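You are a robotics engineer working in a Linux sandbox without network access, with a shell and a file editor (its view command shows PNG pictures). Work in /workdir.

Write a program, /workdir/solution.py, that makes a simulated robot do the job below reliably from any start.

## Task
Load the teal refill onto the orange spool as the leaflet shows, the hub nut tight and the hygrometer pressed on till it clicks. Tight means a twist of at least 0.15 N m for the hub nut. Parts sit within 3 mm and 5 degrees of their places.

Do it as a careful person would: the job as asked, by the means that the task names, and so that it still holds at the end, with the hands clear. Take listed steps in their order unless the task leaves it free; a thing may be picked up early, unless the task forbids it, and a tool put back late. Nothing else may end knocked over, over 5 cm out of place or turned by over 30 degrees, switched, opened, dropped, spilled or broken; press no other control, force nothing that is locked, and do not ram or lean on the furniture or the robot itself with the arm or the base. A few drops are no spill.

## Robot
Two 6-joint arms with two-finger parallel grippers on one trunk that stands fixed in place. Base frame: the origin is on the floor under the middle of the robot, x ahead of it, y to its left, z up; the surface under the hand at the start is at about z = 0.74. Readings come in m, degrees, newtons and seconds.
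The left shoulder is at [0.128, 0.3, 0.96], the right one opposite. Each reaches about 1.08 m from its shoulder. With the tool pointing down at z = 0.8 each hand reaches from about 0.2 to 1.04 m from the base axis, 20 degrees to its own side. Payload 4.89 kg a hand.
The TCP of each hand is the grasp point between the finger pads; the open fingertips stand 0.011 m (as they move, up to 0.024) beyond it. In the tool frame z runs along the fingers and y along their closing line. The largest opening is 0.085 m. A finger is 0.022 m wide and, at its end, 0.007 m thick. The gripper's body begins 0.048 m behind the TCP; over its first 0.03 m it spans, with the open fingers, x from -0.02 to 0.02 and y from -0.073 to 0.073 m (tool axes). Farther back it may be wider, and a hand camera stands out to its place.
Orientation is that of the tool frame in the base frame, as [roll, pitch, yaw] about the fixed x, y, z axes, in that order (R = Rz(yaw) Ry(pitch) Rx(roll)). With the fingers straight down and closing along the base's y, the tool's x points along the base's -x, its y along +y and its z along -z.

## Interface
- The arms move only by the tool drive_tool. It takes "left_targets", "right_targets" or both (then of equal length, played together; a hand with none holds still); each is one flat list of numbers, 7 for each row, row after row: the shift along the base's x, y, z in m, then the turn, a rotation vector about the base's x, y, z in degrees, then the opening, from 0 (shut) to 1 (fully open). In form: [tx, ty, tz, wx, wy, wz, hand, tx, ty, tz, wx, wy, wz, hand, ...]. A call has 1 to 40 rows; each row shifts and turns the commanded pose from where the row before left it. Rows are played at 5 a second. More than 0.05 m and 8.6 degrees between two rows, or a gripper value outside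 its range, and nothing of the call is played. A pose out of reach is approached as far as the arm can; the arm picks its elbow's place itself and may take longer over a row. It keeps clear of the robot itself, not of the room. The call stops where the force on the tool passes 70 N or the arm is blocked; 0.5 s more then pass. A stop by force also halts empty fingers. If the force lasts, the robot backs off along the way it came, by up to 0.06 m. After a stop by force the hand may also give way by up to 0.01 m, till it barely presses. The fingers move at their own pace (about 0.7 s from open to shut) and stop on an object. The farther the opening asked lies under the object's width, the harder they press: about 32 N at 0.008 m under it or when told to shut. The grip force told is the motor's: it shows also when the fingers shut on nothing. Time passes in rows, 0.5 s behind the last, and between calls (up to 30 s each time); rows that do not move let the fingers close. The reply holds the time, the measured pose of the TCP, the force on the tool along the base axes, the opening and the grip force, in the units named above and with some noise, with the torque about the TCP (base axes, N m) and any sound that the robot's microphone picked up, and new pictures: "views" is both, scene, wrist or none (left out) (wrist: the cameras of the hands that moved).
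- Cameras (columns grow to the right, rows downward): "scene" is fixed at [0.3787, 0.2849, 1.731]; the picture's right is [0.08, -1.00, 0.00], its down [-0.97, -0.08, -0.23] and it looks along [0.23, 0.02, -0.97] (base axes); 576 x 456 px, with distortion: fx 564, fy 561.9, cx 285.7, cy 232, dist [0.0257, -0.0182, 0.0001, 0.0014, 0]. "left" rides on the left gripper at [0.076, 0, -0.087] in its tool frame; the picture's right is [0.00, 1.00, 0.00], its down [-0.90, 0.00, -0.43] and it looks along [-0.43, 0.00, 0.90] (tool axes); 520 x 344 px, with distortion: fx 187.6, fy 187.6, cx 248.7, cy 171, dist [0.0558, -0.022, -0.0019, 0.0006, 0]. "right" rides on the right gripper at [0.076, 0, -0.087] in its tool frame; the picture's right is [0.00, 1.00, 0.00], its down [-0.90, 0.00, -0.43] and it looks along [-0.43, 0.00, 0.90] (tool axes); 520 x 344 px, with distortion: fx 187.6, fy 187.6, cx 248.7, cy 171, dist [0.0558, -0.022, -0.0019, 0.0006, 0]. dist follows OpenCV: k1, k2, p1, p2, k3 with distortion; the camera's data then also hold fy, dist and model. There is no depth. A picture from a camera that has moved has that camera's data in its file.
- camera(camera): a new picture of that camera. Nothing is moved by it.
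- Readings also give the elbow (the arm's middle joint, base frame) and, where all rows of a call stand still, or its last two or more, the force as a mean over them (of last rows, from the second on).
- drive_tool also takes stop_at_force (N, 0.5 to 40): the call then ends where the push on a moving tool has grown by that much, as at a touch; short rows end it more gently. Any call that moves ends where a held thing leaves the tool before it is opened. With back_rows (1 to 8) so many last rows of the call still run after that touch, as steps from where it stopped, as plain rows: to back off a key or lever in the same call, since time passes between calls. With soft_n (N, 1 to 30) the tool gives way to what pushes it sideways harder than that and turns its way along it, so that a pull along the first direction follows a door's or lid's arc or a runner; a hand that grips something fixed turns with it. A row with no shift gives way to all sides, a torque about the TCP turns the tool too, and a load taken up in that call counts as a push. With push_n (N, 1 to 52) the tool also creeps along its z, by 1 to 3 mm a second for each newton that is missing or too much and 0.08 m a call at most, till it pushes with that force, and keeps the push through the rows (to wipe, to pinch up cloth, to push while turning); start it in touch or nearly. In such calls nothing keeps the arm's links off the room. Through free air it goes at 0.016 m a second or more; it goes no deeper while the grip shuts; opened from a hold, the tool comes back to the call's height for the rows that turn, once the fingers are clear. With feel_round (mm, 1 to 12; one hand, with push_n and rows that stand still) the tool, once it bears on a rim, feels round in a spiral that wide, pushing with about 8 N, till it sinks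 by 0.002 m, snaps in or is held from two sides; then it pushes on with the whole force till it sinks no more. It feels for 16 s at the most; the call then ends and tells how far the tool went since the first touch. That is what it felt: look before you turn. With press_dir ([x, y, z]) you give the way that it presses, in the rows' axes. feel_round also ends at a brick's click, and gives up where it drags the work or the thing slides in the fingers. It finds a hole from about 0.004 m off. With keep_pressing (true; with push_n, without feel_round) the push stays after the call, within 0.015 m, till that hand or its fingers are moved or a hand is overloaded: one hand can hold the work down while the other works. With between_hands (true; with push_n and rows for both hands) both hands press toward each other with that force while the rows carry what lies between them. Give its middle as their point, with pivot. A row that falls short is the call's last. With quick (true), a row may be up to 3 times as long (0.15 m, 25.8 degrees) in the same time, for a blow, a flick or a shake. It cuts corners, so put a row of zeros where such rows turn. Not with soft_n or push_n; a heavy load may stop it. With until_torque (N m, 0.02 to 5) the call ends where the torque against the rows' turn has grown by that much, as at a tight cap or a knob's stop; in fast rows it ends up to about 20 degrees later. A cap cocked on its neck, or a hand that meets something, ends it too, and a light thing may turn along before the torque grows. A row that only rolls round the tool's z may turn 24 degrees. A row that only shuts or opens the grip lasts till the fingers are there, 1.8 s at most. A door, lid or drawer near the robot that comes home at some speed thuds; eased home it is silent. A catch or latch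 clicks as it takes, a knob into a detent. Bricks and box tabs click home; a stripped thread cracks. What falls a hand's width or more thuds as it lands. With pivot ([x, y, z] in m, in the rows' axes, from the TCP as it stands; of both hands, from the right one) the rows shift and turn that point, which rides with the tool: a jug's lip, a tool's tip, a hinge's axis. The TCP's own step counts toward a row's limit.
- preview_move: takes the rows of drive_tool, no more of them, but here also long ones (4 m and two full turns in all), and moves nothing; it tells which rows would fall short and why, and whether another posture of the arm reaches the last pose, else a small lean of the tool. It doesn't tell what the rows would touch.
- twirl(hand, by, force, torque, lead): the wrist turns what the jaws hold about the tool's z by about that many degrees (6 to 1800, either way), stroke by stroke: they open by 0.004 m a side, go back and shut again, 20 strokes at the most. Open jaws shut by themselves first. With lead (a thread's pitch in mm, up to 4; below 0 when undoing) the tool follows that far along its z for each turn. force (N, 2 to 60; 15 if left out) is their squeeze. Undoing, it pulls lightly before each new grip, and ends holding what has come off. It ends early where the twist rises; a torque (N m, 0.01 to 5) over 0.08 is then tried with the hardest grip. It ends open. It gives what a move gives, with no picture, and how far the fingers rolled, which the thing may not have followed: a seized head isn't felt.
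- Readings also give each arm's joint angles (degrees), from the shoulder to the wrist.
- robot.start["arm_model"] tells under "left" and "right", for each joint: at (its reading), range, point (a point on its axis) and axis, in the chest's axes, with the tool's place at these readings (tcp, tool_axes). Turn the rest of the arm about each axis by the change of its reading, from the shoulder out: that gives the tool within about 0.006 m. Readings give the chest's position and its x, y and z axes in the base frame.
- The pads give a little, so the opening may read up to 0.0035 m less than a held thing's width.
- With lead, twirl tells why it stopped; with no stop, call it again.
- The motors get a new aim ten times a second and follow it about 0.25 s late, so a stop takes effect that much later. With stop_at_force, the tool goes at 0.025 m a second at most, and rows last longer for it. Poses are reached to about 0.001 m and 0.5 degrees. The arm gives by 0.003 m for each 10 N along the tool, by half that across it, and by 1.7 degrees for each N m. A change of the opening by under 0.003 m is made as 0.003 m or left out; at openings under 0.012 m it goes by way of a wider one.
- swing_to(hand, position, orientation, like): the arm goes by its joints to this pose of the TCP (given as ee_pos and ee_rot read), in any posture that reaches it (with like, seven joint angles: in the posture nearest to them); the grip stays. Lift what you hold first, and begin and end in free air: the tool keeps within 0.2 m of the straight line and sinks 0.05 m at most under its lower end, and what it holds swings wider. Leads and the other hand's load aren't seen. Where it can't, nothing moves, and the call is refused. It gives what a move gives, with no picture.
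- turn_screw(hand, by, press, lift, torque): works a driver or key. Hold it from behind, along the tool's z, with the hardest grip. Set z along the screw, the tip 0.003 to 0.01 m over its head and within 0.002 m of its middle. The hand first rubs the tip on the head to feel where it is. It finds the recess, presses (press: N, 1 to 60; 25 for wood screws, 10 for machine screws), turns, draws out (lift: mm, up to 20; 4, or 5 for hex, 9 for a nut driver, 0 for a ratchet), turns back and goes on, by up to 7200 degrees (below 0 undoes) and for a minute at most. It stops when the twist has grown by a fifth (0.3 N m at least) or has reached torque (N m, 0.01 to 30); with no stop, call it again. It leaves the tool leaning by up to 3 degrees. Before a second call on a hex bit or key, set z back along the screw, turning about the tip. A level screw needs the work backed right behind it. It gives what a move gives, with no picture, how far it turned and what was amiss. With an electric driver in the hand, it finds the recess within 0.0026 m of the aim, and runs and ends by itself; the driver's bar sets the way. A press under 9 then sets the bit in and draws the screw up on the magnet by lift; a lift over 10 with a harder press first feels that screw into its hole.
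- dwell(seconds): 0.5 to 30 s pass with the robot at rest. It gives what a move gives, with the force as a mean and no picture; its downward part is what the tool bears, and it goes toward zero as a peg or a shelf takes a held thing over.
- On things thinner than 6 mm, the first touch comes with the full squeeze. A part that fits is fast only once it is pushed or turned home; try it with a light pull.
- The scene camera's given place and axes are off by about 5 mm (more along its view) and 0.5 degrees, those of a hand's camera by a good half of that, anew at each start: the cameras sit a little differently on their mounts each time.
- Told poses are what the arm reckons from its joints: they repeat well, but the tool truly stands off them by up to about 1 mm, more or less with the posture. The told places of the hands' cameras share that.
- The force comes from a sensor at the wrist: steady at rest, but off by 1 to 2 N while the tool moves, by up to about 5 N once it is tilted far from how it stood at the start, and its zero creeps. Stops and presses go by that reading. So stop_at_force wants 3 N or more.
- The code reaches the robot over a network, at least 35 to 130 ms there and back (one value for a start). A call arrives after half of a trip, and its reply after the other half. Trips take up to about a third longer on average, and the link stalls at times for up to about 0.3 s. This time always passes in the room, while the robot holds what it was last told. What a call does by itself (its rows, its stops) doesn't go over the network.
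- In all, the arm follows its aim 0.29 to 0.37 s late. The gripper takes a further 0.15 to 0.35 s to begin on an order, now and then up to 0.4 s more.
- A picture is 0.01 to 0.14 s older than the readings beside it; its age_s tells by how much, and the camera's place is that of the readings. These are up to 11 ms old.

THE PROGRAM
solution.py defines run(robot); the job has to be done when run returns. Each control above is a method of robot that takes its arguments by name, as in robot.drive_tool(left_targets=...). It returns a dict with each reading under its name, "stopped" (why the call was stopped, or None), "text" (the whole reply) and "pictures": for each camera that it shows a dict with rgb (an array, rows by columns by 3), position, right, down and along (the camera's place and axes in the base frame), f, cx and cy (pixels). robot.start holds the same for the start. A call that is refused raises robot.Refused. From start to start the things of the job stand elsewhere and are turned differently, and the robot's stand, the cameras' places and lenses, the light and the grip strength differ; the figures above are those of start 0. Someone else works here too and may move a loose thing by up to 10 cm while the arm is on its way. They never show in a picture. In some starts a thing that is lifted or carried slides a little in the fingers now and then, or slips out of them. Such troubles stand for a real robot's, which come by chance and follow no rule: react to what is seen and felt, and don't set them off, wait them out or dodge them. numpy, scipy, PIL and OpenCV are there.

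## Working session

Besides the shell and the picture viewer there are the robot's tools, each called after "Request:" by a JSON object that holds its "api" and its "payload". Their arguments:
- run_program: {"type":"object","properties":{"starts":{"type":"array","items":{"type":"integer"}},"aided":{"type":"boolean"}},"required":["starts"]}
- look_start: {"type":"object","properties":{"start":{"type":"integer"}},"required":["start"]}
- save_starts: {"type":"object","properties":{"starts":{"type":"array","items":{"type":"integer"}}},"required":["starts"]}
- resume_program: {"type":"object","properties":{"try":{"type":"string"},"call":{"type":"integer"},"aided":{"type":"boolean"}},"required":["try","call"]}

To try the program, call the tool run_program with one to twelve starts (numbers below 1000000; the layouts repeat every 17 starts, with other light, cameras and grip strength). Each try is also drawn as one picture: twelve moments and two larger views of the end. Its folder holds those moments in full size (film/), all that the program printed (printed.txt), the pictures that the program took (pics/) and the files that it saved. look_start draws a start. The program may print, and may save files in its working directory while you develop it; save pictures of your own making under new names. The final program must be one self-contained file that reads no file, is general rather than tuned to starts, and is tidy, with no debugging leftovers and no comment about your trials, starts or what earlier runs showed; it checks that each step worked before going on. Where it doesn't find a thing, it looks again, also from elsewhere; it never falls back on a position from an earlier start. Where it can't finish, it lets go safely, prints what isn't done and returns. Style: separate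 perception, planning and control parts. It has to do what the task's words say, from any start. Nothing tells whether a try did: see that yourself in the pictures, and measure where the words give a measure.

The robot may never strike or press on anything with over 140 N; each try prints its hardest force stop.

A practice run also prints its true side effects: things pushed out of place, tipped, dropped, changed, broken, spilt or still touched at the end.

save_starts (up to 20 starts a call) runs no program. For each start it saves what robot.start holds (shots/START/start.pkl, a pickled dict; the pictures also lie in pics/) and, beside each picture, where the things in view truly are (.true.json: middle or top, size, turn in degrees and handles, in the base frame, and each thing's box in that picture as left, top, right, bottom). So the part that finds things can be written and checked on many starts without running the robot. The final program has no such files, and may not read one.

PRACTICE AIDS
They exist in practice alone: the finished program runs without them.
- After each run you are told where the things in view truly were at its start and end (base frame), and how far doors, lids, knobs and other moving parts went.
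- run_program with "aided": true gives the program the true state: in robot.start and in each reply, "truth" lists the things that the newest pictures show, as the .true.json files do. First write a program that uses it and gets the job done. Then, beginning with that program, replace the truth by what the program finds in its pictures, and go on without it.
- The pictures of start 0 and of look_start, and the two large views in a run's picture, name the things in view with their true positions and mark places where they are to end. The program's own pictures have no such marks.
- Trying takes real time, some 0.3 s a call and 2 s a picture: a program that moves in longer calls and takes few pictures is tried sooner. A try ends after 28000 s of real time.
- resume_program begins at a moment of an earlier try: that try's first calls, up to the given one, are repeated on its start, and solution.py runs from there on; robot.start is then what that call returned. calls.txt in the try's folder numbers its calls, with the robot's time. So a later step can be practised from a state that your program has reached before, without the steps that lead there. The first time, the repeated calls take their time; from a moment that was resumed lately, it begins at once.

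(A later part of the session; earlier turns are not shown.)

View /workdir/v/s0.png

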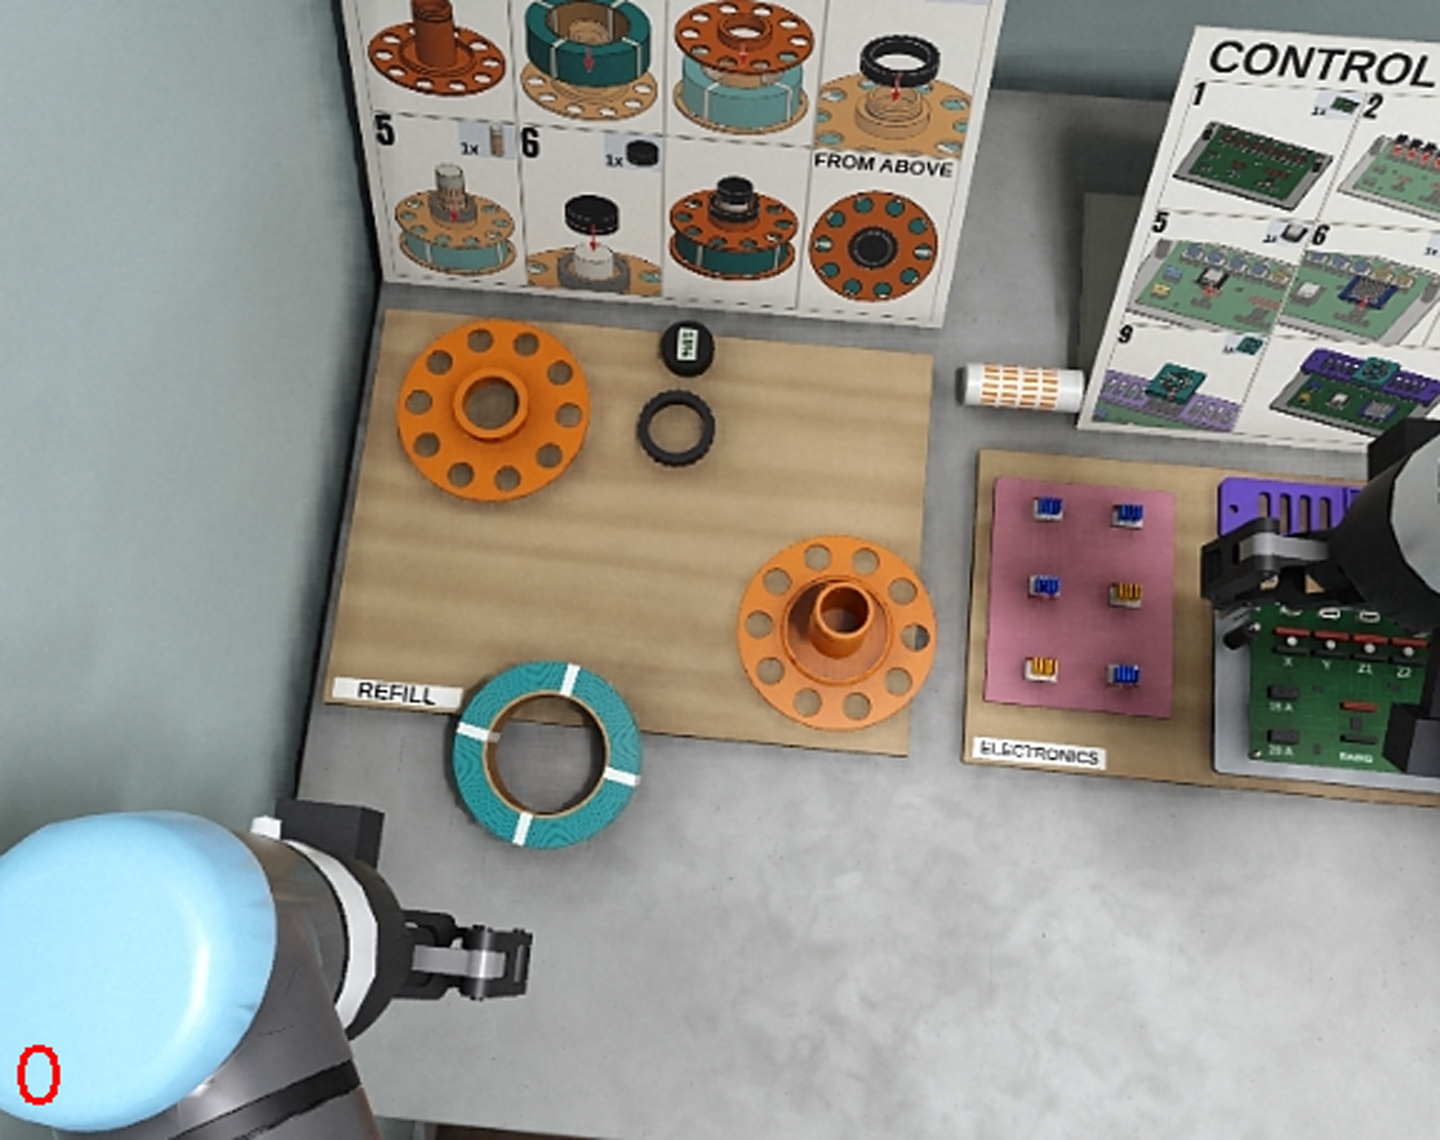

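View /workdir/v/m0.png

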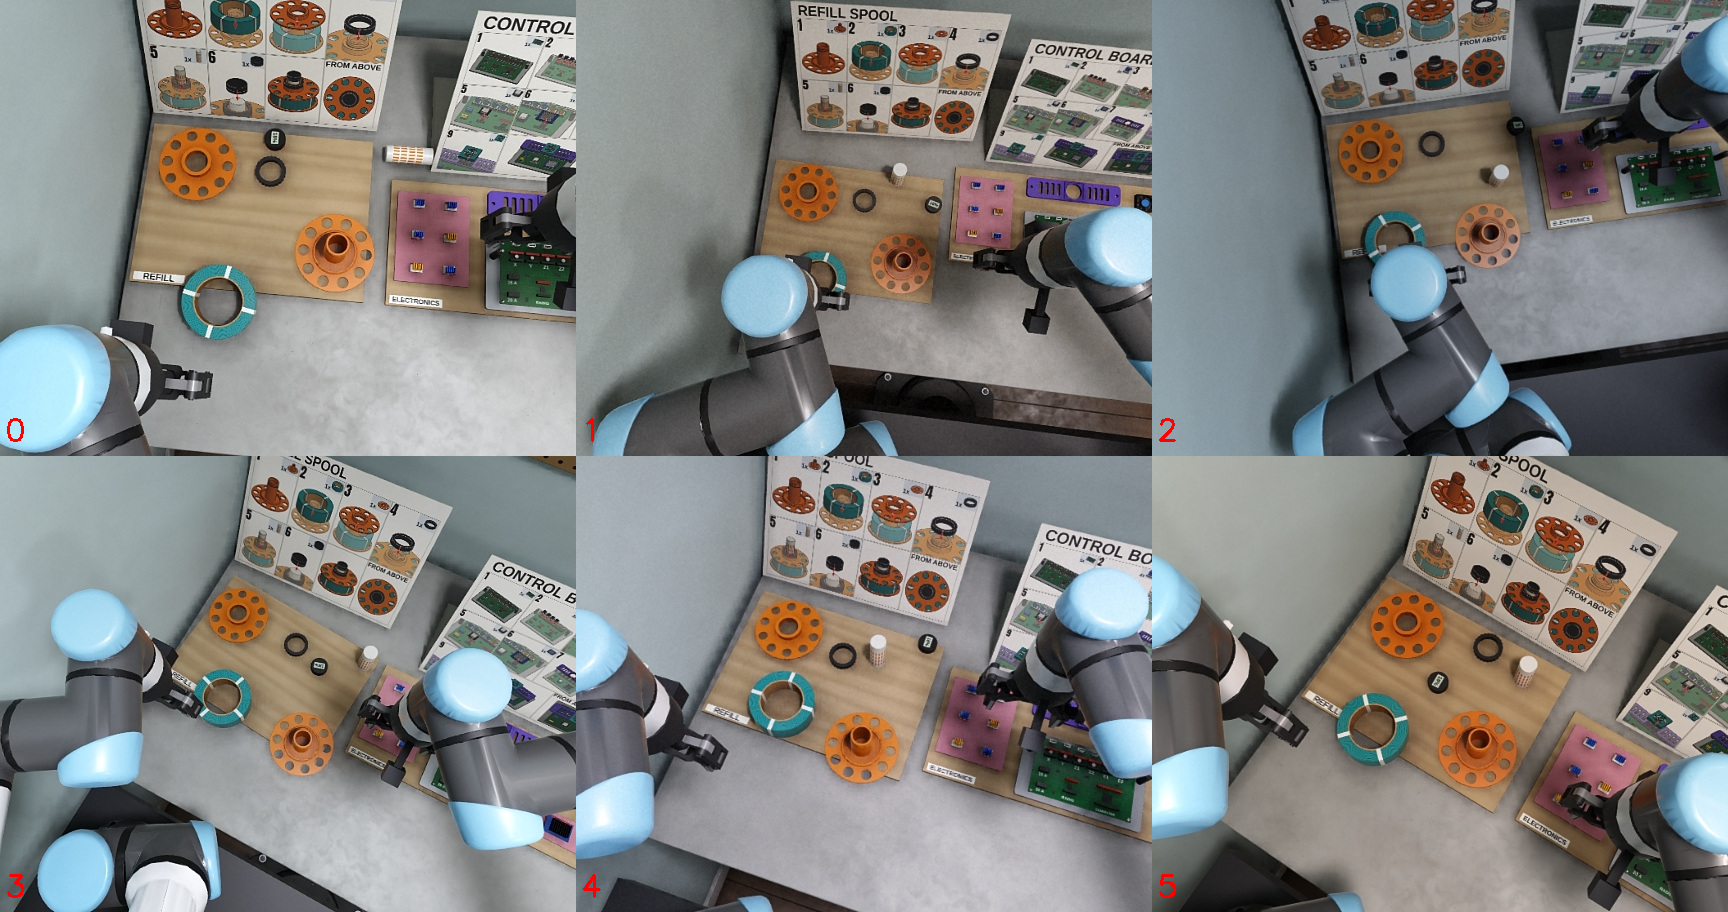

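View /workdir/v/m1.png

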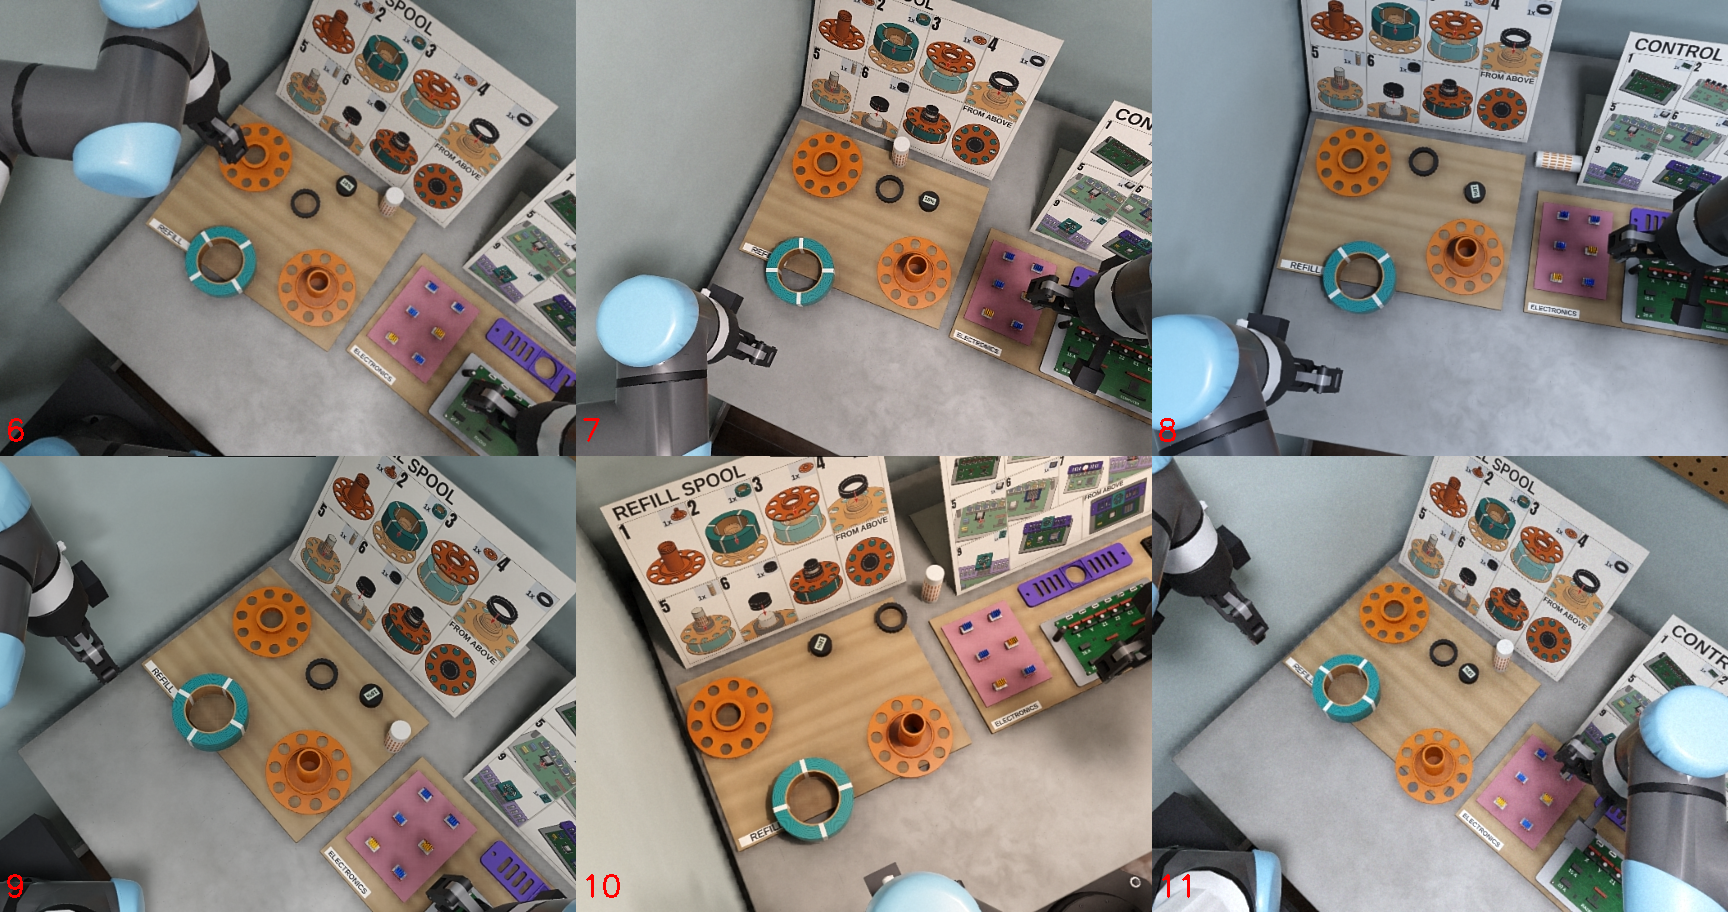

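View /workdir/v/m2.png

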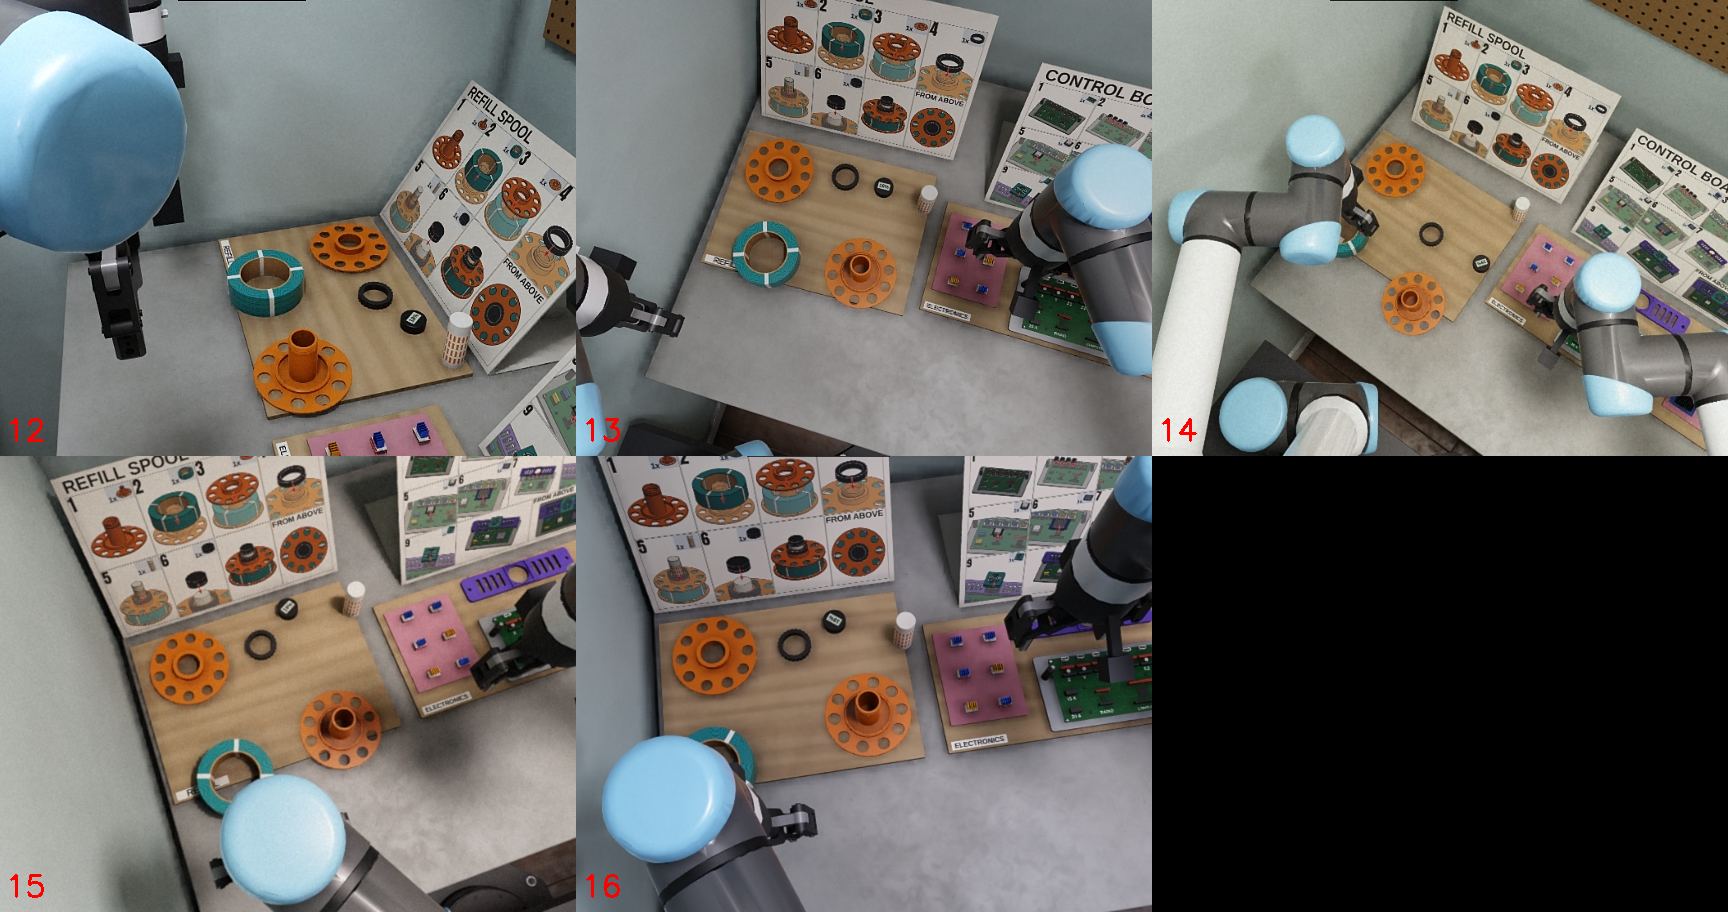

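```bash
cd /workdir; python3 -c "
import pickle,json,numpy as np
names=['lower spool half','filament refill','upper spool half','hub nut','desiccant pod','hygrometer']
T={}
allnames=set()
for i in range(17):
    t={}
    for c in ['scene','left','right']:
        for th in json.load(open(f'shots/{i}/pics/000_{c}.true.json'))['things']:
            t[th['name']]=th; allnames.add(th['name'])
    T[i]=t
print(allnames)
for n in names+['control board leaflet','electronics board']:
    print(n)
    for i in range(17):
        th=T[i].get(n)
        if th: print(' ',i,th['centre'],th['size'],th['yaw'],th['tilt'],th['foot_top_z'],{k:v for k,v in th.items() if k not in('name','centre','size','yaw','tilt','foot_top_z','box')})
for i in range(17):
    d=pickle.load(open(f'shots/{i}/start.pkl','rb'))
    p=d['pictures']
    print(i,d['left_ee_pos'],d['left_ee_rot'],d['right_ee_pos'],d['right_ee_rot'],d['chest position'],p['scene']['position'],p['scene']['f'],p['left']['f'],p['right']['f'],p['scene']['rgb'].shape,p['left']['rgb'].shape,p['left']['model'])
"
```

```text
{'fan bridge', 'spool board', 'lower spool half', 'control board leaflet', 'control board', 'computer module', 'desiccant pod', 'axis driver', 'hub nut', 'hygrometer', 'upper spool half', 'electronics board', 'extruder driver', 'filament refill'}
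lower spool half
  0 [0.586, 0.221, 0.784] [0.14, 0.14, 0.071] 91.0 0 [0.749, 0.82] {}
  1 [0.482, 0.237, 0.784] [0.14, 0.14, 0.071] -91.0 0 [0.749, 0.82] {}
  2 [0.459, 0.259, 0.784] [0.14, 0.14, 0.071] -106.0 0 [0.749, 0.82] {}
  3 [0.425, 0.219, 0.784] [0.14, 0.14, 0.071] -2.0 0 [0.749, 0.82] {}
  4 [0.511, 0.25, 0.784] [0.14, 0.14, 0.071] -153.0 0 [0.749, 0.82] {}
  5 [0.526, 0.295, 0.784] [0.14, 0.14, 0.071] -90.0 0 [0.749, 0.82] {}
  6 [0.506, 0.336, 0.784] [0.14, 0.14, 0.071] -85.0 0 [0.749, 0.82] {}
  7 [0.59, 0.232, 0.784] [0.14, 0.14, 0.071] -88.0 0 [0.749, 0.82] {}
  8 [0.585, 0.244, 0.784] [0.14, 0.14, 0.071] -92.0 0 [0.749, 0.82] {}
  9 [0.525, 0.332, 0.784] [0.14, 0.14, 0.071] 96.0 0 [0.749, 0.82] {}
  10 [0.557, 0.303, 0.784] [0.14, 0.14, 0.071] 141.0 0 [0.749, 0.82] {}
  11 [0.495, 0.263, 0.784] [0.14, 0.14, 0.071] -2.0 0 [0.749, 0.82] {}
  12 [0.671, 0.223, 0.784] [0.14, 0.14, 0.071] -4.0 0 [0.749, 0.82] {}
  13 [0.538, 0.256, 0.784] [0.14, 0.14, 0.071] 4.0 0 [0.749, 0.82] {}
  14 [0.407, 0.355, 0.783] [0.14, 0.14, 0.071] 25.0 6 [0.738, 0.828] {}
  15 [0.532, 0.269, 0.784] [0.14, 0.14, 0.071] -86.0 0 [0.749, 0.82] {}
  16 [0.587, 0.245, 0.784] [0.14, 0.14, 0.071] -90.0 0 [0.749, 0.82] {}
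filament refill
  0 [0.48, 0.409, 0.767] [0.124, 0.124, 0.04] -12.0 6 [0.739, 0.794] {}
  1 [0.423, 0.419, 0.769] [0.124, 0.124, 0.04] -103.0 0 [0.749, 0.789] {}
  2 [0.473, 0.454, 0.769] [0.124, 0.124, 0.04] 114.0 0 [0.749, 0.789] {}
  3 [0.432, 0.417, 0.769] [0.124, 0.124, 0.04] -109.0 0 [0.749, 0.789] {}
  4 [0.541, 0.419, 0.769] [0.124, 0.124, 0.04] -91.0 0 [0.749, 0.789] {}
  5 [0.455, 0.467, 0.769] [0.124, 0.124, 0.04] 48.0 0 [0.749, 0.789] {}
  6 [0.429, 0.494, 0.769] [0.124, 0.124, 0.04] -107.0 0 [0.749, 0.789] {}
  7 [0.502, 0.426, 0.769] [0.124, 0.124, 0.04] -67.0 0 [0.749, 0.789] {}
  8 [0.514, 0.419, 0.769] [0.124, 0.124, 0.04] 46.0 0 [0.749, 0.789] {}
  9 [0.469, 0.51, 0.769] [0.124, 0.124, 0.04] -73.0 0 [0.749, 0.789] {}
  10 [0.524, 0.488, 0.769] [0.124, 0.124, 0.04] 83.0 0 [0.749, 0.789] {}
  11 [0.494, 0.48, 0.769] [0.124, 0.124, 0.04] 7.0 0 [0.749, 0.789] {}
  12 [0.659, 0.409, 0.769] [0.124, 0.124, 0.04] -93.0 0 [0.749, 0.789] {}
  13 [0.517, 0.437, 0.769] [0.124, 0.124, 0.04] -69.0 0 [0.749, 0.789] {}
  14 [0.452, 0.585, 0.769] [0.124, 0.124, 0.04] -115.0 0 [0.749, 0.789] {}
  15 [0.507, 0.464, 0.769] [0.124, 0.124, 0.04] -110.0 0 [0.749, 0.789] {}
  16 [0.531, 0.493, 0.769] [0.124, 0.124, 0.04] -35.0 0 [0.749, 0.789] {}
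upper spool half
  0 [0.727, 0.482, 0.759] [0.141, 0.141, 0.021] -90.0 0 [0.749, 0.77] {}
  1 [0.625, 0.472, 0.759] [0.141, 0.141, 0.021] -91.0 0 [0.749, 0.77] {}
  2 [0.677, 0.482, 0.759] [0.141, 0.141, 0.021] -90.0 0 [0.749, 0.77] {}
  3 [0.631, 0.49, 0.759] [0.141, 0.141, 0.021] 55.0 0 [0.749, 0.77] {}
  4 [0.706, 0.472, 0.759] [0.141, 0.141, 0.021] -92.0 0 [0.749, 0.77] {}
  5 [0.665, 0.533, 0.759] [0.141, 0.141, 0.021] -90.0 0 [0.749, 0.77] {}
  6 [0.625, 0.585, 0.759] [0.141, 0.141, 0.021] -85.0 0 [0.749, 0.77] {}
  7 [0.723, 0.473, 0.759] [0.141, 0.141, 0.021] -88.0 0 [0.749, 0.77] {}
  8 [0.732, 0.477, 0.759] [0.141, 0.141, 0.021] -92.0 0 [0.749, 0.77] {}
  9 [0.659, 0.577, 0.759] [0.141, 0.141, 0.021] -90.0 0 [0.749, 0.77] {}
  10 [0.71, 0.559, 0.759] [0.141, 0.141, 0.021] 117.0 0 [0.749, 0.77] {}
  11 [0.677, 0.532, 0.759] [0.141, 0.141, 0.021] -90.0 0 [0.749, 0.77] {}
  12 [0.829, 0.482, 0.759] [0.141, 0.141, 0.021] -90.0 0 [0.749, 0.77] {}
  13 [0.696, 0.477, 0.759] [0.141, 0.141, 0.021] -88.0 0 [0.749, 0.77] {}
  14 [0.647, 0.577, 0.759] [0.141, 0.141, 0.021] -90.0 0 [0.749, 0.77] {}
  15 [0.727, 0.482, 0.759] [0.141, 0.141, 0.021] -90.0 0 [0.749, 0.77] {}
  16 [0.727, 0.482, 0.759] [0.141, 0.141, 0.021] -90.0 0 [0.749, 0.77] {}
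hub nut
  0 [0.725, 0.348, 0.755] [0.055, 0.055, 0.012] -90.0 0 [0.749, 0.761] {}
  1 [0.621, 0.338, 0.755] [0.055, 0.055, 0.012] -91.0 0 [0.749, 0.761] {}
  2 [0.675, 0.348, 0.755] [0.055, 0.055, 0.012] -90.0 0 [0.749, 0.761] {}
  3 [0.626, 0.335, 0.755] [0.055, 0.055, 0.012] -95.0 0 [0.749, 0.761] {}
  4 [0.682, 0.346, 0.755] [0.055, 0.055, 0.012] 8.0 0 [0.749, 0.761] {}
  5 [0.705, 0.376, 0.755] [0.055, 0.055, 0.012] -78.0 0 [0.749, 0.761] {}
  6 [0.615, 0.452, 0.755] [0.055, 0.055, 0.012] -167.0 0 [0.749, 0.761] {}
  7 [0.725, 0.339, 0.755] [0.055, 0.055, 0.012] -88.0 0 [0.749, 0.761] {}
  8 [0.752, 0.347, 0.755] [0.055, 0.055, 0.012] -155.0 0 [0.749, 0.761] {}
  9 [0.657, 0.443, 0.755] [0.055, 0.055, 0.012] -90.0 0 [0.749, 0.761] {}
  10 [0.762, 0.237, 0.755] [0.055, 0.055, 0.012] 0.0 0 [0.749, 0.761] {}
  11 [0.675, 0.398, 0.755] [0.055, 0.055, 0.012] -90.0 0 [0.749, 0.761] {}
  12 [0.827, 0.348, 0.755] [0.055, 0.055, 0.012] -90.0 0 [0.749, 0.761] {}
  13 [0.721, 0.343, 0.755] [0.055, 0.055, 0.012] -18.0 0 [0.749, 0.761] {}
  14 [0.564, 0.415, 0.755] [0.055, 0.055, 0.012] 56.0 0 [0.749, 0.761] {}
  15 [0.725, 0.348, 0.755] [0.055, 0.055, 0.012] -90.0 0 [0.749, 0.761] {}
  16 [0.725, 0.348, 0.755] [0.055, 0.055, 0.012] -90.0 0 [0.749, 0.761] {}
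desiccant pod
  0 [0.779, 0.1, 0.755] [0.031, 0.031, 0.084] -179.0 90 [0.737, 0.773] {}
  1 [0.682, 0.266, 0.791] [0.031, 0.031, 0.084] -97.0 0 [0.749, 0.833] {}
  2 [0.575, 0.222, 0.791] [0.031, 0.031, 0.084] 3.0 0 [0.749, 0.833] {}
  3 [0.656, 0.174, 0.791] [0.031, 0.031, 0.084] 2.0 0 [0.749, 0.833] {}
  4 [0.695, 0.276, 0.791] [0.031, 0.031, 0.084] -120.0 0 [0.749, 0.833] {}
  5 [0.682, 0.29, 0.791] [0.031, 0.031, 0.084] -175.0 0 [0.749, 0.833] {}
  6 [0.705, 0.33, 0.791] [0.031, 0.031, 0.084] -32.0 0 [0.749, 0.833] {}
  7 [0.79, 0.346, 0.791] [0.031, 0.031, 0.084] 100.0 0 [0.749, 0.833] {}
  8 [0.791, 0.098, 0.757] [0.031, 0.031, 0.084] 0.0 88 [0.738, 0.776] {}
  9 [0.66, 0.274, 0.791] [0.031, 0.031, 0.084] 81.0 0 [0.749, 0.833] {}
  10 [0.777, 0.152, 0.782] [0.031, 0.031, 0.084] -3.0 0 [0.74, 0.824] {}
  11 [0.73, 0.299, 0.791] [0.031, 0.031, 0.084] -120.0 0 [0.749, 0.833] {}
  12 [0.886, 0.192, 0.791] [0.031, 0.031, 0.084] -14.0 0 [0.749, 0.833] {}
  13 [0.706, 0.171, 0.791] [0.031, 0.031, 0.084] 40.0 0 [0.749, 0.833] {}
  14 [0.716, 0.276, 0.791] [0.031, 0.031, 0.084] -71.0 0 [0.749, 0.833] {}
  15 [0.737, 0.168, 0.791] [0.031, 0.031, 0.084] 154.0 0 [0.749, 0.833] {}
  16 [0.706, 0.167, 0.791] [0.031, 0.031, 0.084] 39.0 0 [0.749, 0.833] {}
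hygrometer
  0 [0.787, 0.346, 0.757] [0.039, 0.039, 0.016] -178.0 0 [0.749, 0.765] {}
  1 [0.629, 0.175, 0.757] [0.039, 0.039, 0.016] -105.0 0 [0.749, 0.765] {}
  2 [0.688, 0.161, 0.756] [0.039, 0.039, 0.016] 97.0 27 [0.739, 0.773] {}
  3 [0.602, 0.263, 0.757] [0.039, 0.039, 0.016] 107.0 0 [0.749, 0.765] {}
  4 [0.762, 0.189, 0.757] [0.039, 0.039, 0.016] 178.0 0 [0.749, 0.765] {}
  5 [0.594, 0.419, 0.757] [0.039, 0.039, 0.016] -178.0 0 [0.749, 0.765] {}
  6 [0.69, 0.415, 0.757] [0.039, 0.039, 0.016] -93.0 0 [0.749, 0.765] {}
  7 [0.731, 0.258, 0.757] [0.039, 0.039, 0.016] -88.0 0 [0.749, 0.765] {}
  8 [0.706, 0.244, 0.757] [0.039, 0.039, 0.016] -163.0 0 [0.749, 0.765] {}
  9 [0.691, 0.358, 0.757] [0.039, 0.039, 0.016] 171.0 0 [0.749, 0.765] {}
  10 [0.765, 0.371, 0.757] [0.039, 0.039, 0.016] 135.0 0 [0.749, 0.765] {}
  11 [0.673, 0.332, 0.757] [0.039, 0.039, 0.016] 83.0 0 [0.749, 0.765] {}
  12 [0.861, 0.274, 0.757] [0.039, 0.039, 0.016] 37.0 0 [0.749, 0.765] {}
  13 [0.72, 0.261, 0.757] [0.039, 0.039, 0.016] -88.0 0 [0.749, 0.765] {}
  14 [0.57, 0.282, 0.757] [0.039, 0.039, 0.016] 144.0 0 [0.749, 0.765] {}
  15 [0.776, 0.279, 0.757] [0.039, 0.039, 0.016] -59.0 0 [0.749, 0.765] {}
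  16 [0.757, 0.276, 0.757] [0.039, 0.039, 0.016] 51.0 0 [0.749, 0.765] {}
control board leaflet
  0 [0.852, -0.152, 0.873] [0.42, 0.193, 0.265] -90.0 0 [0.74, 1.005] {}
  4 [0.852, -0.152, 0.873] [0.42, 0.193, 0.265] -90.0 0 [0.74, 1.005] {}
  5 [0.802, -0.102, 0.873] [0.42, 0.193, 0.265] -90.0 0 [0.74, 1.005] {}
  7 [0.852, -0.152, 0.873] [0.42, 0.193, 0.265] -90.0 0 [0.74, 1.005] {}
  8 [0.852, -0.152, 0.873] [0.42, 0.193, 0.265] -90.0 0 [0.74, 1.005] {}
  11 [0.802, -0.102, 0.873] [0.42, 0.193, 0.265] -90.0 0 [0.74, 1.005] {}
  13 [0.852, -0.152, 0.873] [0.42, 0.193, 0.265] -90.0 0 [0.74, 1.005] {}
electronics board
  0 [0.618, -0.152, 0.749] [0.56, 0.23, 0.018] -90.0 0 [0.74, 0.757] {}
  1 [0.618, -0.152, 0.749] [0.56, 0.23, 0.018] -90.0 0 [0.74, 0.757] {}
  2 [0.568, -0.152, 0.749] [0.56, 0.23, 0.018] -90.0 0 [0.74, 0.757] {}
  3 [0.568, -0.152, 0.749] [0.56, 0.23, 0.018] -90.0 0 [0.74, 0.757] {}
  4 [0.618, -0.152, 0.749] [0.56, 0.23, 0.018] -90.0 0 [0.74, 0.757] {}
  5 [0.568, -0.102, 0.749] [0.56, 0.23, 0.018] -90.0 0 [0.74, 0.757] {}
  6 [0.568, -0.052, 0.749] [0.56, 0.23, 0.018] -90.0 0 [0.74, 0.757] {}
  7 [0.618, -0.152, 0.749] [0.56, 0.23, 0.018] -90.0 0 [0.74, 0.757] {}
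  8 [0.618, -0.152, 0.749] [0.56, 0.23, 0.018] -90.0 0 [0.74, 0.757] {}
  9 [0.568, -0.052, 0.749] [0.56, 0.23, 0.018] -90.0 0 [0.74, 0.757] {}
  10 [0.618, -0.102, 0.749] [0.56, 0.23, 0.018] -90.0 0 [0.74, 0.757] {}
  11 [0.568, -0.102, 0.749] [0.56, 0.23, 0.018] -90.0 0 [0.74, 0.757] {}
  13 [0.618, -0.152, 0.749] [0.56, 0.23, 0.018] -90.0 0 [0.74, 0.757] {}
  14 [0.618, -0.052, 0.749] [0.56, 0.23, 0.018] -90.0 0 [0.74, 0.757] {}
  15 [0.618, -0.152, 0.749] [0.56, 0.23, 0.018] -90.0 0 [0.74, 0.757] {}
  16 [0.618, -0.152, 0.749] [0.56, 0.23, 0.018] -90.0 0 [0.74, 0.757] {}
0 [0.3546, 0.4336, 1.0788] [-180.0, -0.1, 179.9] [0.5607, -0.0011, 1.0386] [-180.0, 0.1, 180.0] [0.0, -0.0002, 0.96] [0.3787 0.2849 1.731 ] 564.0 187.6 187.6 (456, 576, 3) (344, 520, 3) radial
1 [0.3826, 0.4103, 1.0535] [-180.0, 0.1, -180.0] [0.4666, 0.0837, 1.0518] [-180.0, 0.0, -180.0] [0.0, -0.0, 0.96] [0.3808 0.3177 1.7272] 420.8 187.6 187.6 (456, 576, 3) (344, 520, 3) radial
2 [0.3819, 0.4099, 0.9959] [-180.0, -0.1, 180.0] [0.5567, 0.0614, 1.0304] [180.0, 0.0, -180.0] [0.0, -0.0002, 0.96] [0.3807 0.3705 1.7544] 468.0 187.6 187.6 (456, 576, 3) (344, 520, 3) radial
3 [0.3477, 0.4399, 1.0217] [180.0, -0.1, -180.0] [0.4677, 0.0789, 1.0129] [-180.0, 0.1, -179.9] [0.0001, 0.0001, 0.9601] [0.2627 0.185  1.7154] 440.6 187.6 187.6 (456, 576, 3) (344, 520, 3) radial
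4 [0.3416, 0.4443, 1.0481] [180.0, 0.0, -180.0] [0.5605, 0.0218, 1.0011] [180.0, 0.1, -180.0] [-0.0, 0.0001, 0.9599] [0.2257 0.154  1.7051] 529.7 187.6 187.6 (456, 576, 3) (344, 520, 3) radial
5 [0.3505, 0.5155, 1.0794] [179.9, 0.0, 180.0] [0.4668, 0.0861, 0.9972] [180.0, 0.0, -180.0] [-0.0, -0.0, 0.9601] [0.3032 0.2395 1.7002] 541.0 187.6 187.6 (456, 576, 3) (344, 520, 3) radial
6 [0.5163, 0.5565, 1.0804] [-180.0, 0.0, 179.9] [0.4717, 0.0497, 1.0802] [-180.0, 0.0, -180.0] [-0.0, -0.0001, 0.96] [0.3572 0.2808 1.7321] 545.9 187.6 187.6 (456, 576, 3) (344, 520, 3) radial
7 [0.3553, 0.4336, 1.005] [-180.0, 0.0, -180.0] [0.5602, 0.0269, 1.0418] [-180.0, 0.1, -180.0] [-0.0001, -0.0, 0.9601] [0.3891 0.2513 1.7237] 518.5 187.6 187.6 (456, 576, 3) (344, 520, 3) radial
8 [0.3494, 0.4378, 1.0614] [-180.0, 0.0, 180.0] [0.5606, 0.0055, 1.029] [179.9, 0.1, -179.9] [-0.0001, 0.0001, 0.9599] [0.3741 0.2594 1.7281] 553.7 187.6 187.6 (456, 576, 3) (344, 520, 3) radial
9 [0.3719, 0.5774, 1.0573] [180.0, 0.0, -180.0] [0.4721, 0.0434, 1.1015] [180.0, -0.1, -180.0] [-0.0, 0.0002, 0.96] [0.351  0.1796 1.7278] 610.8 187.6 187.6 (456, 576, 3) (344, 520, 3) radial
10 [0.3211, 0.4593, 1.0114] [-180.0, -0.1, 180.0] [0.4718, 0.044, 0.9957] [-179.9, 0.2, -179.9] [0.0001, 0.0, 0.96] [0.356  0.4854 1.693 ] 598.1 187.6 187.6 (456, 576, 3) (344, 520, 3) radial
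11 [0.4092, 0.5384, 1.0913] [179.9, 0.0, 180.0] [0.559, 0.0357, 1.0144] [180.0, 0.0, -180.0] [0.0001, -0.0001, 0.9601] [0.3212 0.1095 1.7157] 542.2 187.6 187.6 (456, 576, 3) (344, 520, 3) radial
12 [0.5125, 0.4466, 1.0245] [179.9, 0.0, -179.9] [0.472, 0.0467, 1.0852] [180.0, 0.0, -180.0] [0.0, -0.0001, 0.9601] [ 0.5087 -0.3362  1.4118] 613.2 187.6 187.6 (456, 576, 3) (344, 520, 3) radial
13 [0.3415, 0.4882, 1.0845] [179.9, 0.0, 179.9] [0.5587, 0.0414, 1.0322] [-180.0, 0.0, -180.0] [0.0, -0.0001, 0.9599] [0.3437 0.198  1.7056] 504.6 187.6 187.6 (456, 576, 3) (344, 520, 3) radial
14 [0.4152, 0.4962, 1.0563] [180.0, 0.1, -179.9] [0.4684, 0.0741, 1.0633] [180.0, 0.0, -179.9] [0.0, 0.0, 0.9599] [0.1854 0.1337 2.0616] 613.2 187.6 187.6 (456, 576, 3) (344, 520, 3) radial
15 [0.3577, 0.4318, 1.0717] [-180.0, 0.1, -180.0] [0.4653, 0.0916, 1.0601] [-180.0, 0.0, 180.0] [0.0001, -0.0, 0.9601] [0.329  0.4383 1.7074] 570.5 187.6 187.6 (456, 576, 3) (344, 520, 3) radial
16 [0.3863, 0.406, 1.0466] [-180.0, 0.0, 180.0] [0.5606, 0.026, 1.0525] [179.9, 0.1, 180.0] [0.0, -0.0001, 0.9601] [0.3093 0.2984 1.6915] 608.6 187.6 187.6 (456, 576, 3) (344, 520, 3) radial
```

```bash
cd /workdir; cat > base.py <<'EOF'
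import numpy as np, cv2, pickle, os
from scipy.spatial.transform import Rotation as Rot
DOWN=np.array([[-1.,0,0],[0,1,0],[0,0,-1]])
def rz(d): return Rot.from_euler('z',d,degrees=True).as_matrix()
def ry(d): return Rot.from_euler('y',d,degrees=True).as_matrix()
def rx(d): return Rot.from_euler('x',d,degrees=True).as_matrix()
class Arm:
    def __init__(s,robot,side,state=None):
        s.r=robot; s.side=side; s.st=robot.start; s.open=min(1,s.st[side+'_width']/0.085); s.n=0
    @property
    def p(s): return np.array(s.st[s.side+'_ee_pos'])
    @property
    def R(s): return Rot.from_euler('xyz',s.st[s.side+'_ee_rot'],degrees=True).as_matrix()
    def rows(s,p,R,o,step=0.04,ang=8):
        p=s.p if p is None else np.array(p,float); R=s.R if R is None else R
        d=p-s.p; w=Rot.from_matrix(R@s.R.T).as_rotvec(degrees=True)
        n=int(max(1,np.ceil(np.linalg.norm(d)/step),np.ceil(np.linalg.norm(w)/ang)))
        return [list(d/n)+list(w/n)+[o]]*n
    def drive(s,rows,**k):
        for i in range(0,len(rows),40):
            s.st=s.r.drive_tool(**{s.side+'_targets':[float(x) for r in rows[i:i+40] for x in r]},**k)
            if s.st['stopped']: break
        s.log()
        return s.st
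    def log(s):
        st=s.st;h=s.side
        print(f"t={st['clock']} p={st[h+'_ee_pos']} r={st[h+'_ee_rot']} F={st[h+'_force']} T={st[h+'_ft_torque']} w={st[h+'_width']} g={st[h+'_grip_force']} stop={st['stopped']}", {k:v for k,v in st.items() if k not in s.r.start and k!='truth'})
    def go(s,p=None,R=None,o=None,step=0.04,ang=8,**k):
        if o is not None: s.open=o
        return s.drive(s.rows(p,R,s.open,step,ang),**k)
    def grip(s,o,n=1):
        s.open=o
        return s.drive([[0]*6+[o]]*n)
    def snap(s,name,cam=None):
        cam=cam or s.side
        r=s.r.camera(camera=cam)
        pickle.dump(r,open(name+'.pkl','wb'))
        return r
def truth(st):
    t=st.get('truth')
    if isinstance(t,dict): t=t.get('things',t)
    return {x['name']:x for x in t}
EOF
cat > ex.py <<'EOF'
def run(robot):
    print(os.getcwd(), os.listdir('.'))
    print(robot.start.get('truth'))
    T=truth(robot.start)
    L=Arm(robot,'left')
    L.go([0.6,0.35,1.0],DOWN)
    r=L.snap('a'); print(r.keys()); print(r['text'])
    L.go([0.72,0.38,0.98],ry(-25)@DOWN); L.snap('leaf1')
    L.go([0.76,0.45,0.98],ry(-35)@DOWN); L.snap('leaf2')
    L.go([0.76,0.30,0.98],ry(-35)@DOWN); L.snap('leaf3')
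    L.go([0.76,0.45,0.88],ry(-35)@DOWN); L.snap('leaf4')
    L.go([0.76,0.30,0.88],ry(-35)@DOWN); L.snap('leaf5')
    L.go([0.65,0.35,0.95],DOWN)
    for n,z in [('lower spool half',0.86),('filament refill',0.86),('upper spool half',0.83),('hub nut',0.80),('hygrometer',0.80),('desiccant pod',0.88)]:
        c=T[n]['centre']
        L.go([c[0]-0.02,c[1],0.92]); L.go([c[0]-0.02,c[1],z]); L.snap(n.replace(' ','_'))
        L.go([c[0]-0.02,c[1],0.92])
    print(L.st['text'])
EOF
cat base.py ex.py > solution.py
```

```text
(no output)
```

Request:
{"api": "run_program", "payload": {"starts": [7], "aided": true}}

```text
start 7: the program ran to its end; ended at 40 s after 37 calls; force stops 0; side effects: none; picture: runs/002_start7/film.png
truly, at the start (base frame, m): lower spool half middle [0.59, 0.232, 0.784], turned -88.0 degrees; filament refill middle [0.502, 0.426, 0.769], turned -67.0 degrees; upper spool half middle [0.723, 0.473, 0.759], turned -88.0 degrees; desiccant pod middle [0.79, 0.346, 0.791], turned 100.0 degrees; hub nut middle [0.725, 0.339, 0.755], turned -88.0 degrees; hygrometer middle [0.731, 0.258, 0.757], turned -88.0 degrees; axis driver middle [0.57, 0.024, 0.766], turned 90.0 degrees; extruder driver middle [0.57, 0.08, 0.766], turned -90.0 degrees; extruder driver middle [0.628, 0.024, 0.766], turned -90.0 degrees; axis driver middle [0.628, 0.08, 0.766], turned 90.0 degrees; axis driver middle [0.686, 0.024, 0.766], turned -90.0 degrees; axis driver middle [0.686, 0.08, 0.766], turned -90.0 degrees; control board middle [0.576, -0.152, 0.776], turned -90.0 degrees; electronics board middle [0.618, -0.152, 0.749], turned -90.0 degrees; fan bridge middle [0.7, -0.152, 0.755], turned -90.0 degrees; control board leaflet middle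 [0.852, -0.152, 0.873], turned -90.0 degrees
truly, at the end (base frame, m): lower spool half middle [0.59, 0.232, 0.784], turned -88.0 degrees; filament refill middle [0.502, 0.426, 0.769], turned -67.0 degrees; upper spool half middle [0.723, 0.473, 0.759], turned -88.0 degrees; desiccant pod middle [0.79, 0.346, 0.791], turned 100.0 degrees; hub nut middle [0.725, 0.339, 0.755], turned -88.0 degrees; hygrometer middle [0.731, 0.258, 0.757], turned -88.0 degrees; spool leaflet middle [0.922, 0.37, 0.873], turned -90.0 degrees; spool board middle [0.652, 0.359, 0.744], turned -88.0 degrees; axis driver middle [0.57, 0.024, 0.766], turned 90.0 degrees; extruder driver middle [0.57, 0.08, 0.766], turned -90.0 degrees; extruder driver middle [0.628, 0.024, 0.766], turned -90.0 degrees; axis driver middle [0.628, 0.08, 0.766], turned 90.0 degrees; axis driver middle [0.686, 0.024, 0.766], turned -90.0 degrees; axis driver middle [0.686, 0.08, 0.766], turned -90.0 degrees; control board middle [0.576, -0.152, 0.776], turned -90.0 degrees; electronics board middle [0.618, -0.152, 0.749], turned -90.0 degrees
ol's z of": [170.0, -180.0], 'hardest press of base, trunk or arm so far': '79 N', 'stops so far': 5}
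t=33.0 p=[0.7117, 0.2574, 0.9202] r=[179.7, -0.4, 178.6] F=[-0.4, -0.1, -0.6] T=[-0.01, -0.04, -0.02] w=0.0851 g=0.1 stop=None {"left joints allow a turn about the tool's z of": [170.0, -170.0], 'hardest press of base, trunk or arm so far': '79 N', 'stops so far': 5}
t=34.5 p=[0.7101, 0.2572, 0.7997] r=[179.8, -0.5, 178.6] F=[0.3, -0.3, 0.3] T=[0.01, 0.03, -0.01] w=0.0851 g=0.0 stop=None {"left joints allow a turn about the tool's z of": [170.0, -170.0], 'hardest press of base, trunk or arm so far': '79 N', 'stops so far': 5}
t=36.2 p=[0.7114, 0.2586, 0.9203] r=[179.8, -0.4, 178.7] F=[0.2, -0.3, -0.1] T=[0.03, 0.04, -0.01] w=0.0851 g=0.1 stop=None {"left joints allow a turn about the tool's z of": [170.0, -170.0], 'hardest press of base, trunk or arm so far': '79 N', 'stops so far': 5}
t=37.5 p=[0.7698, 0.3458, 0.9201] r=[179.9, -0.5, 178.6] F=[0.5, -0.2, -0.4] T=[0.02, 0.07, -0.01] w=0.0851 g=0.0 stop=None {"left joints allow a turn about the tool's z of": [170.0, -180.0], 'hardest press of base, trunk or arm so far': '79 N', 'stops so far': 5}
t=38.7 p=[0.7697, 0.3459, 0.8799] r=[179.8, -0.4, 178.6] F=[0.3, -0.2, 0.3] T=[0.01, 0.04, 0.01] w=0.0851 g=0.1 stop=None {"left joints allow a turn about the tool's z of": [170.0, -180.0], 'hardest press of base, trunk or arm so far': '79 N', 'stops so far': 5}
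t=39.9 p=[0.7696, 0.3461, 0.9201] r=[179.8, -0.4, 178.6] F=[0.1, 0.4, -0.8] T=[-0.07, 0.03, -0.01] w=0.0851 g=0.0 stop=None {"left joints allow a turn about the tool's z of": [170.0, -180.0], 'hardest press of base, trunk or arm so far': '79 N', 'stops so far': 5}
clock: 39.9
left_ee_pos: [0.7696, 0.3461, 0.9201]
left_ee_rot: [179.8, -0.4, 178.6]
left_force: [0.1, 0.4, -0.8]
left_ft_torque: [-0.07, 0.03, -0.01]
left_width: 0.0851
left_grip_force: 0.0
left_joint angles: [-4.8, 34.3, 0.0, 77.9, 111.9, 90.3, -6.1]
left_elbow: [0.2992, 0.433, 1.3112]
right_ee_pos: [0.5598, 0.027, 1.0421]
right_ee_rot: [-180.0, 0.1, -180.0]
right_force: [-0.2, 0.3, 0.1]
right_ft_torque: [-0.05, -0.05, -0.01]
right_width: 0.0851
right_grip_force: 0.0
right_joint angles: [30.3, 23.6, 0.0, 75.9, 99.6, 90.0, 30.3]
right_elbow: [0.2038, -0.3279, 1.349]
left joints allow a turn about the tool's z of: [170.0, -180.0]
chest position: [-0.0002, 0.0002, 0.9599]
chest axes: [[1.0, 0.0, 0.0], [0.0, 1.0, 0.0], [0.0, 0.0, 1.0]]
hardest press of base, trunk or arm so far: 79 N
stops so far: 5
```

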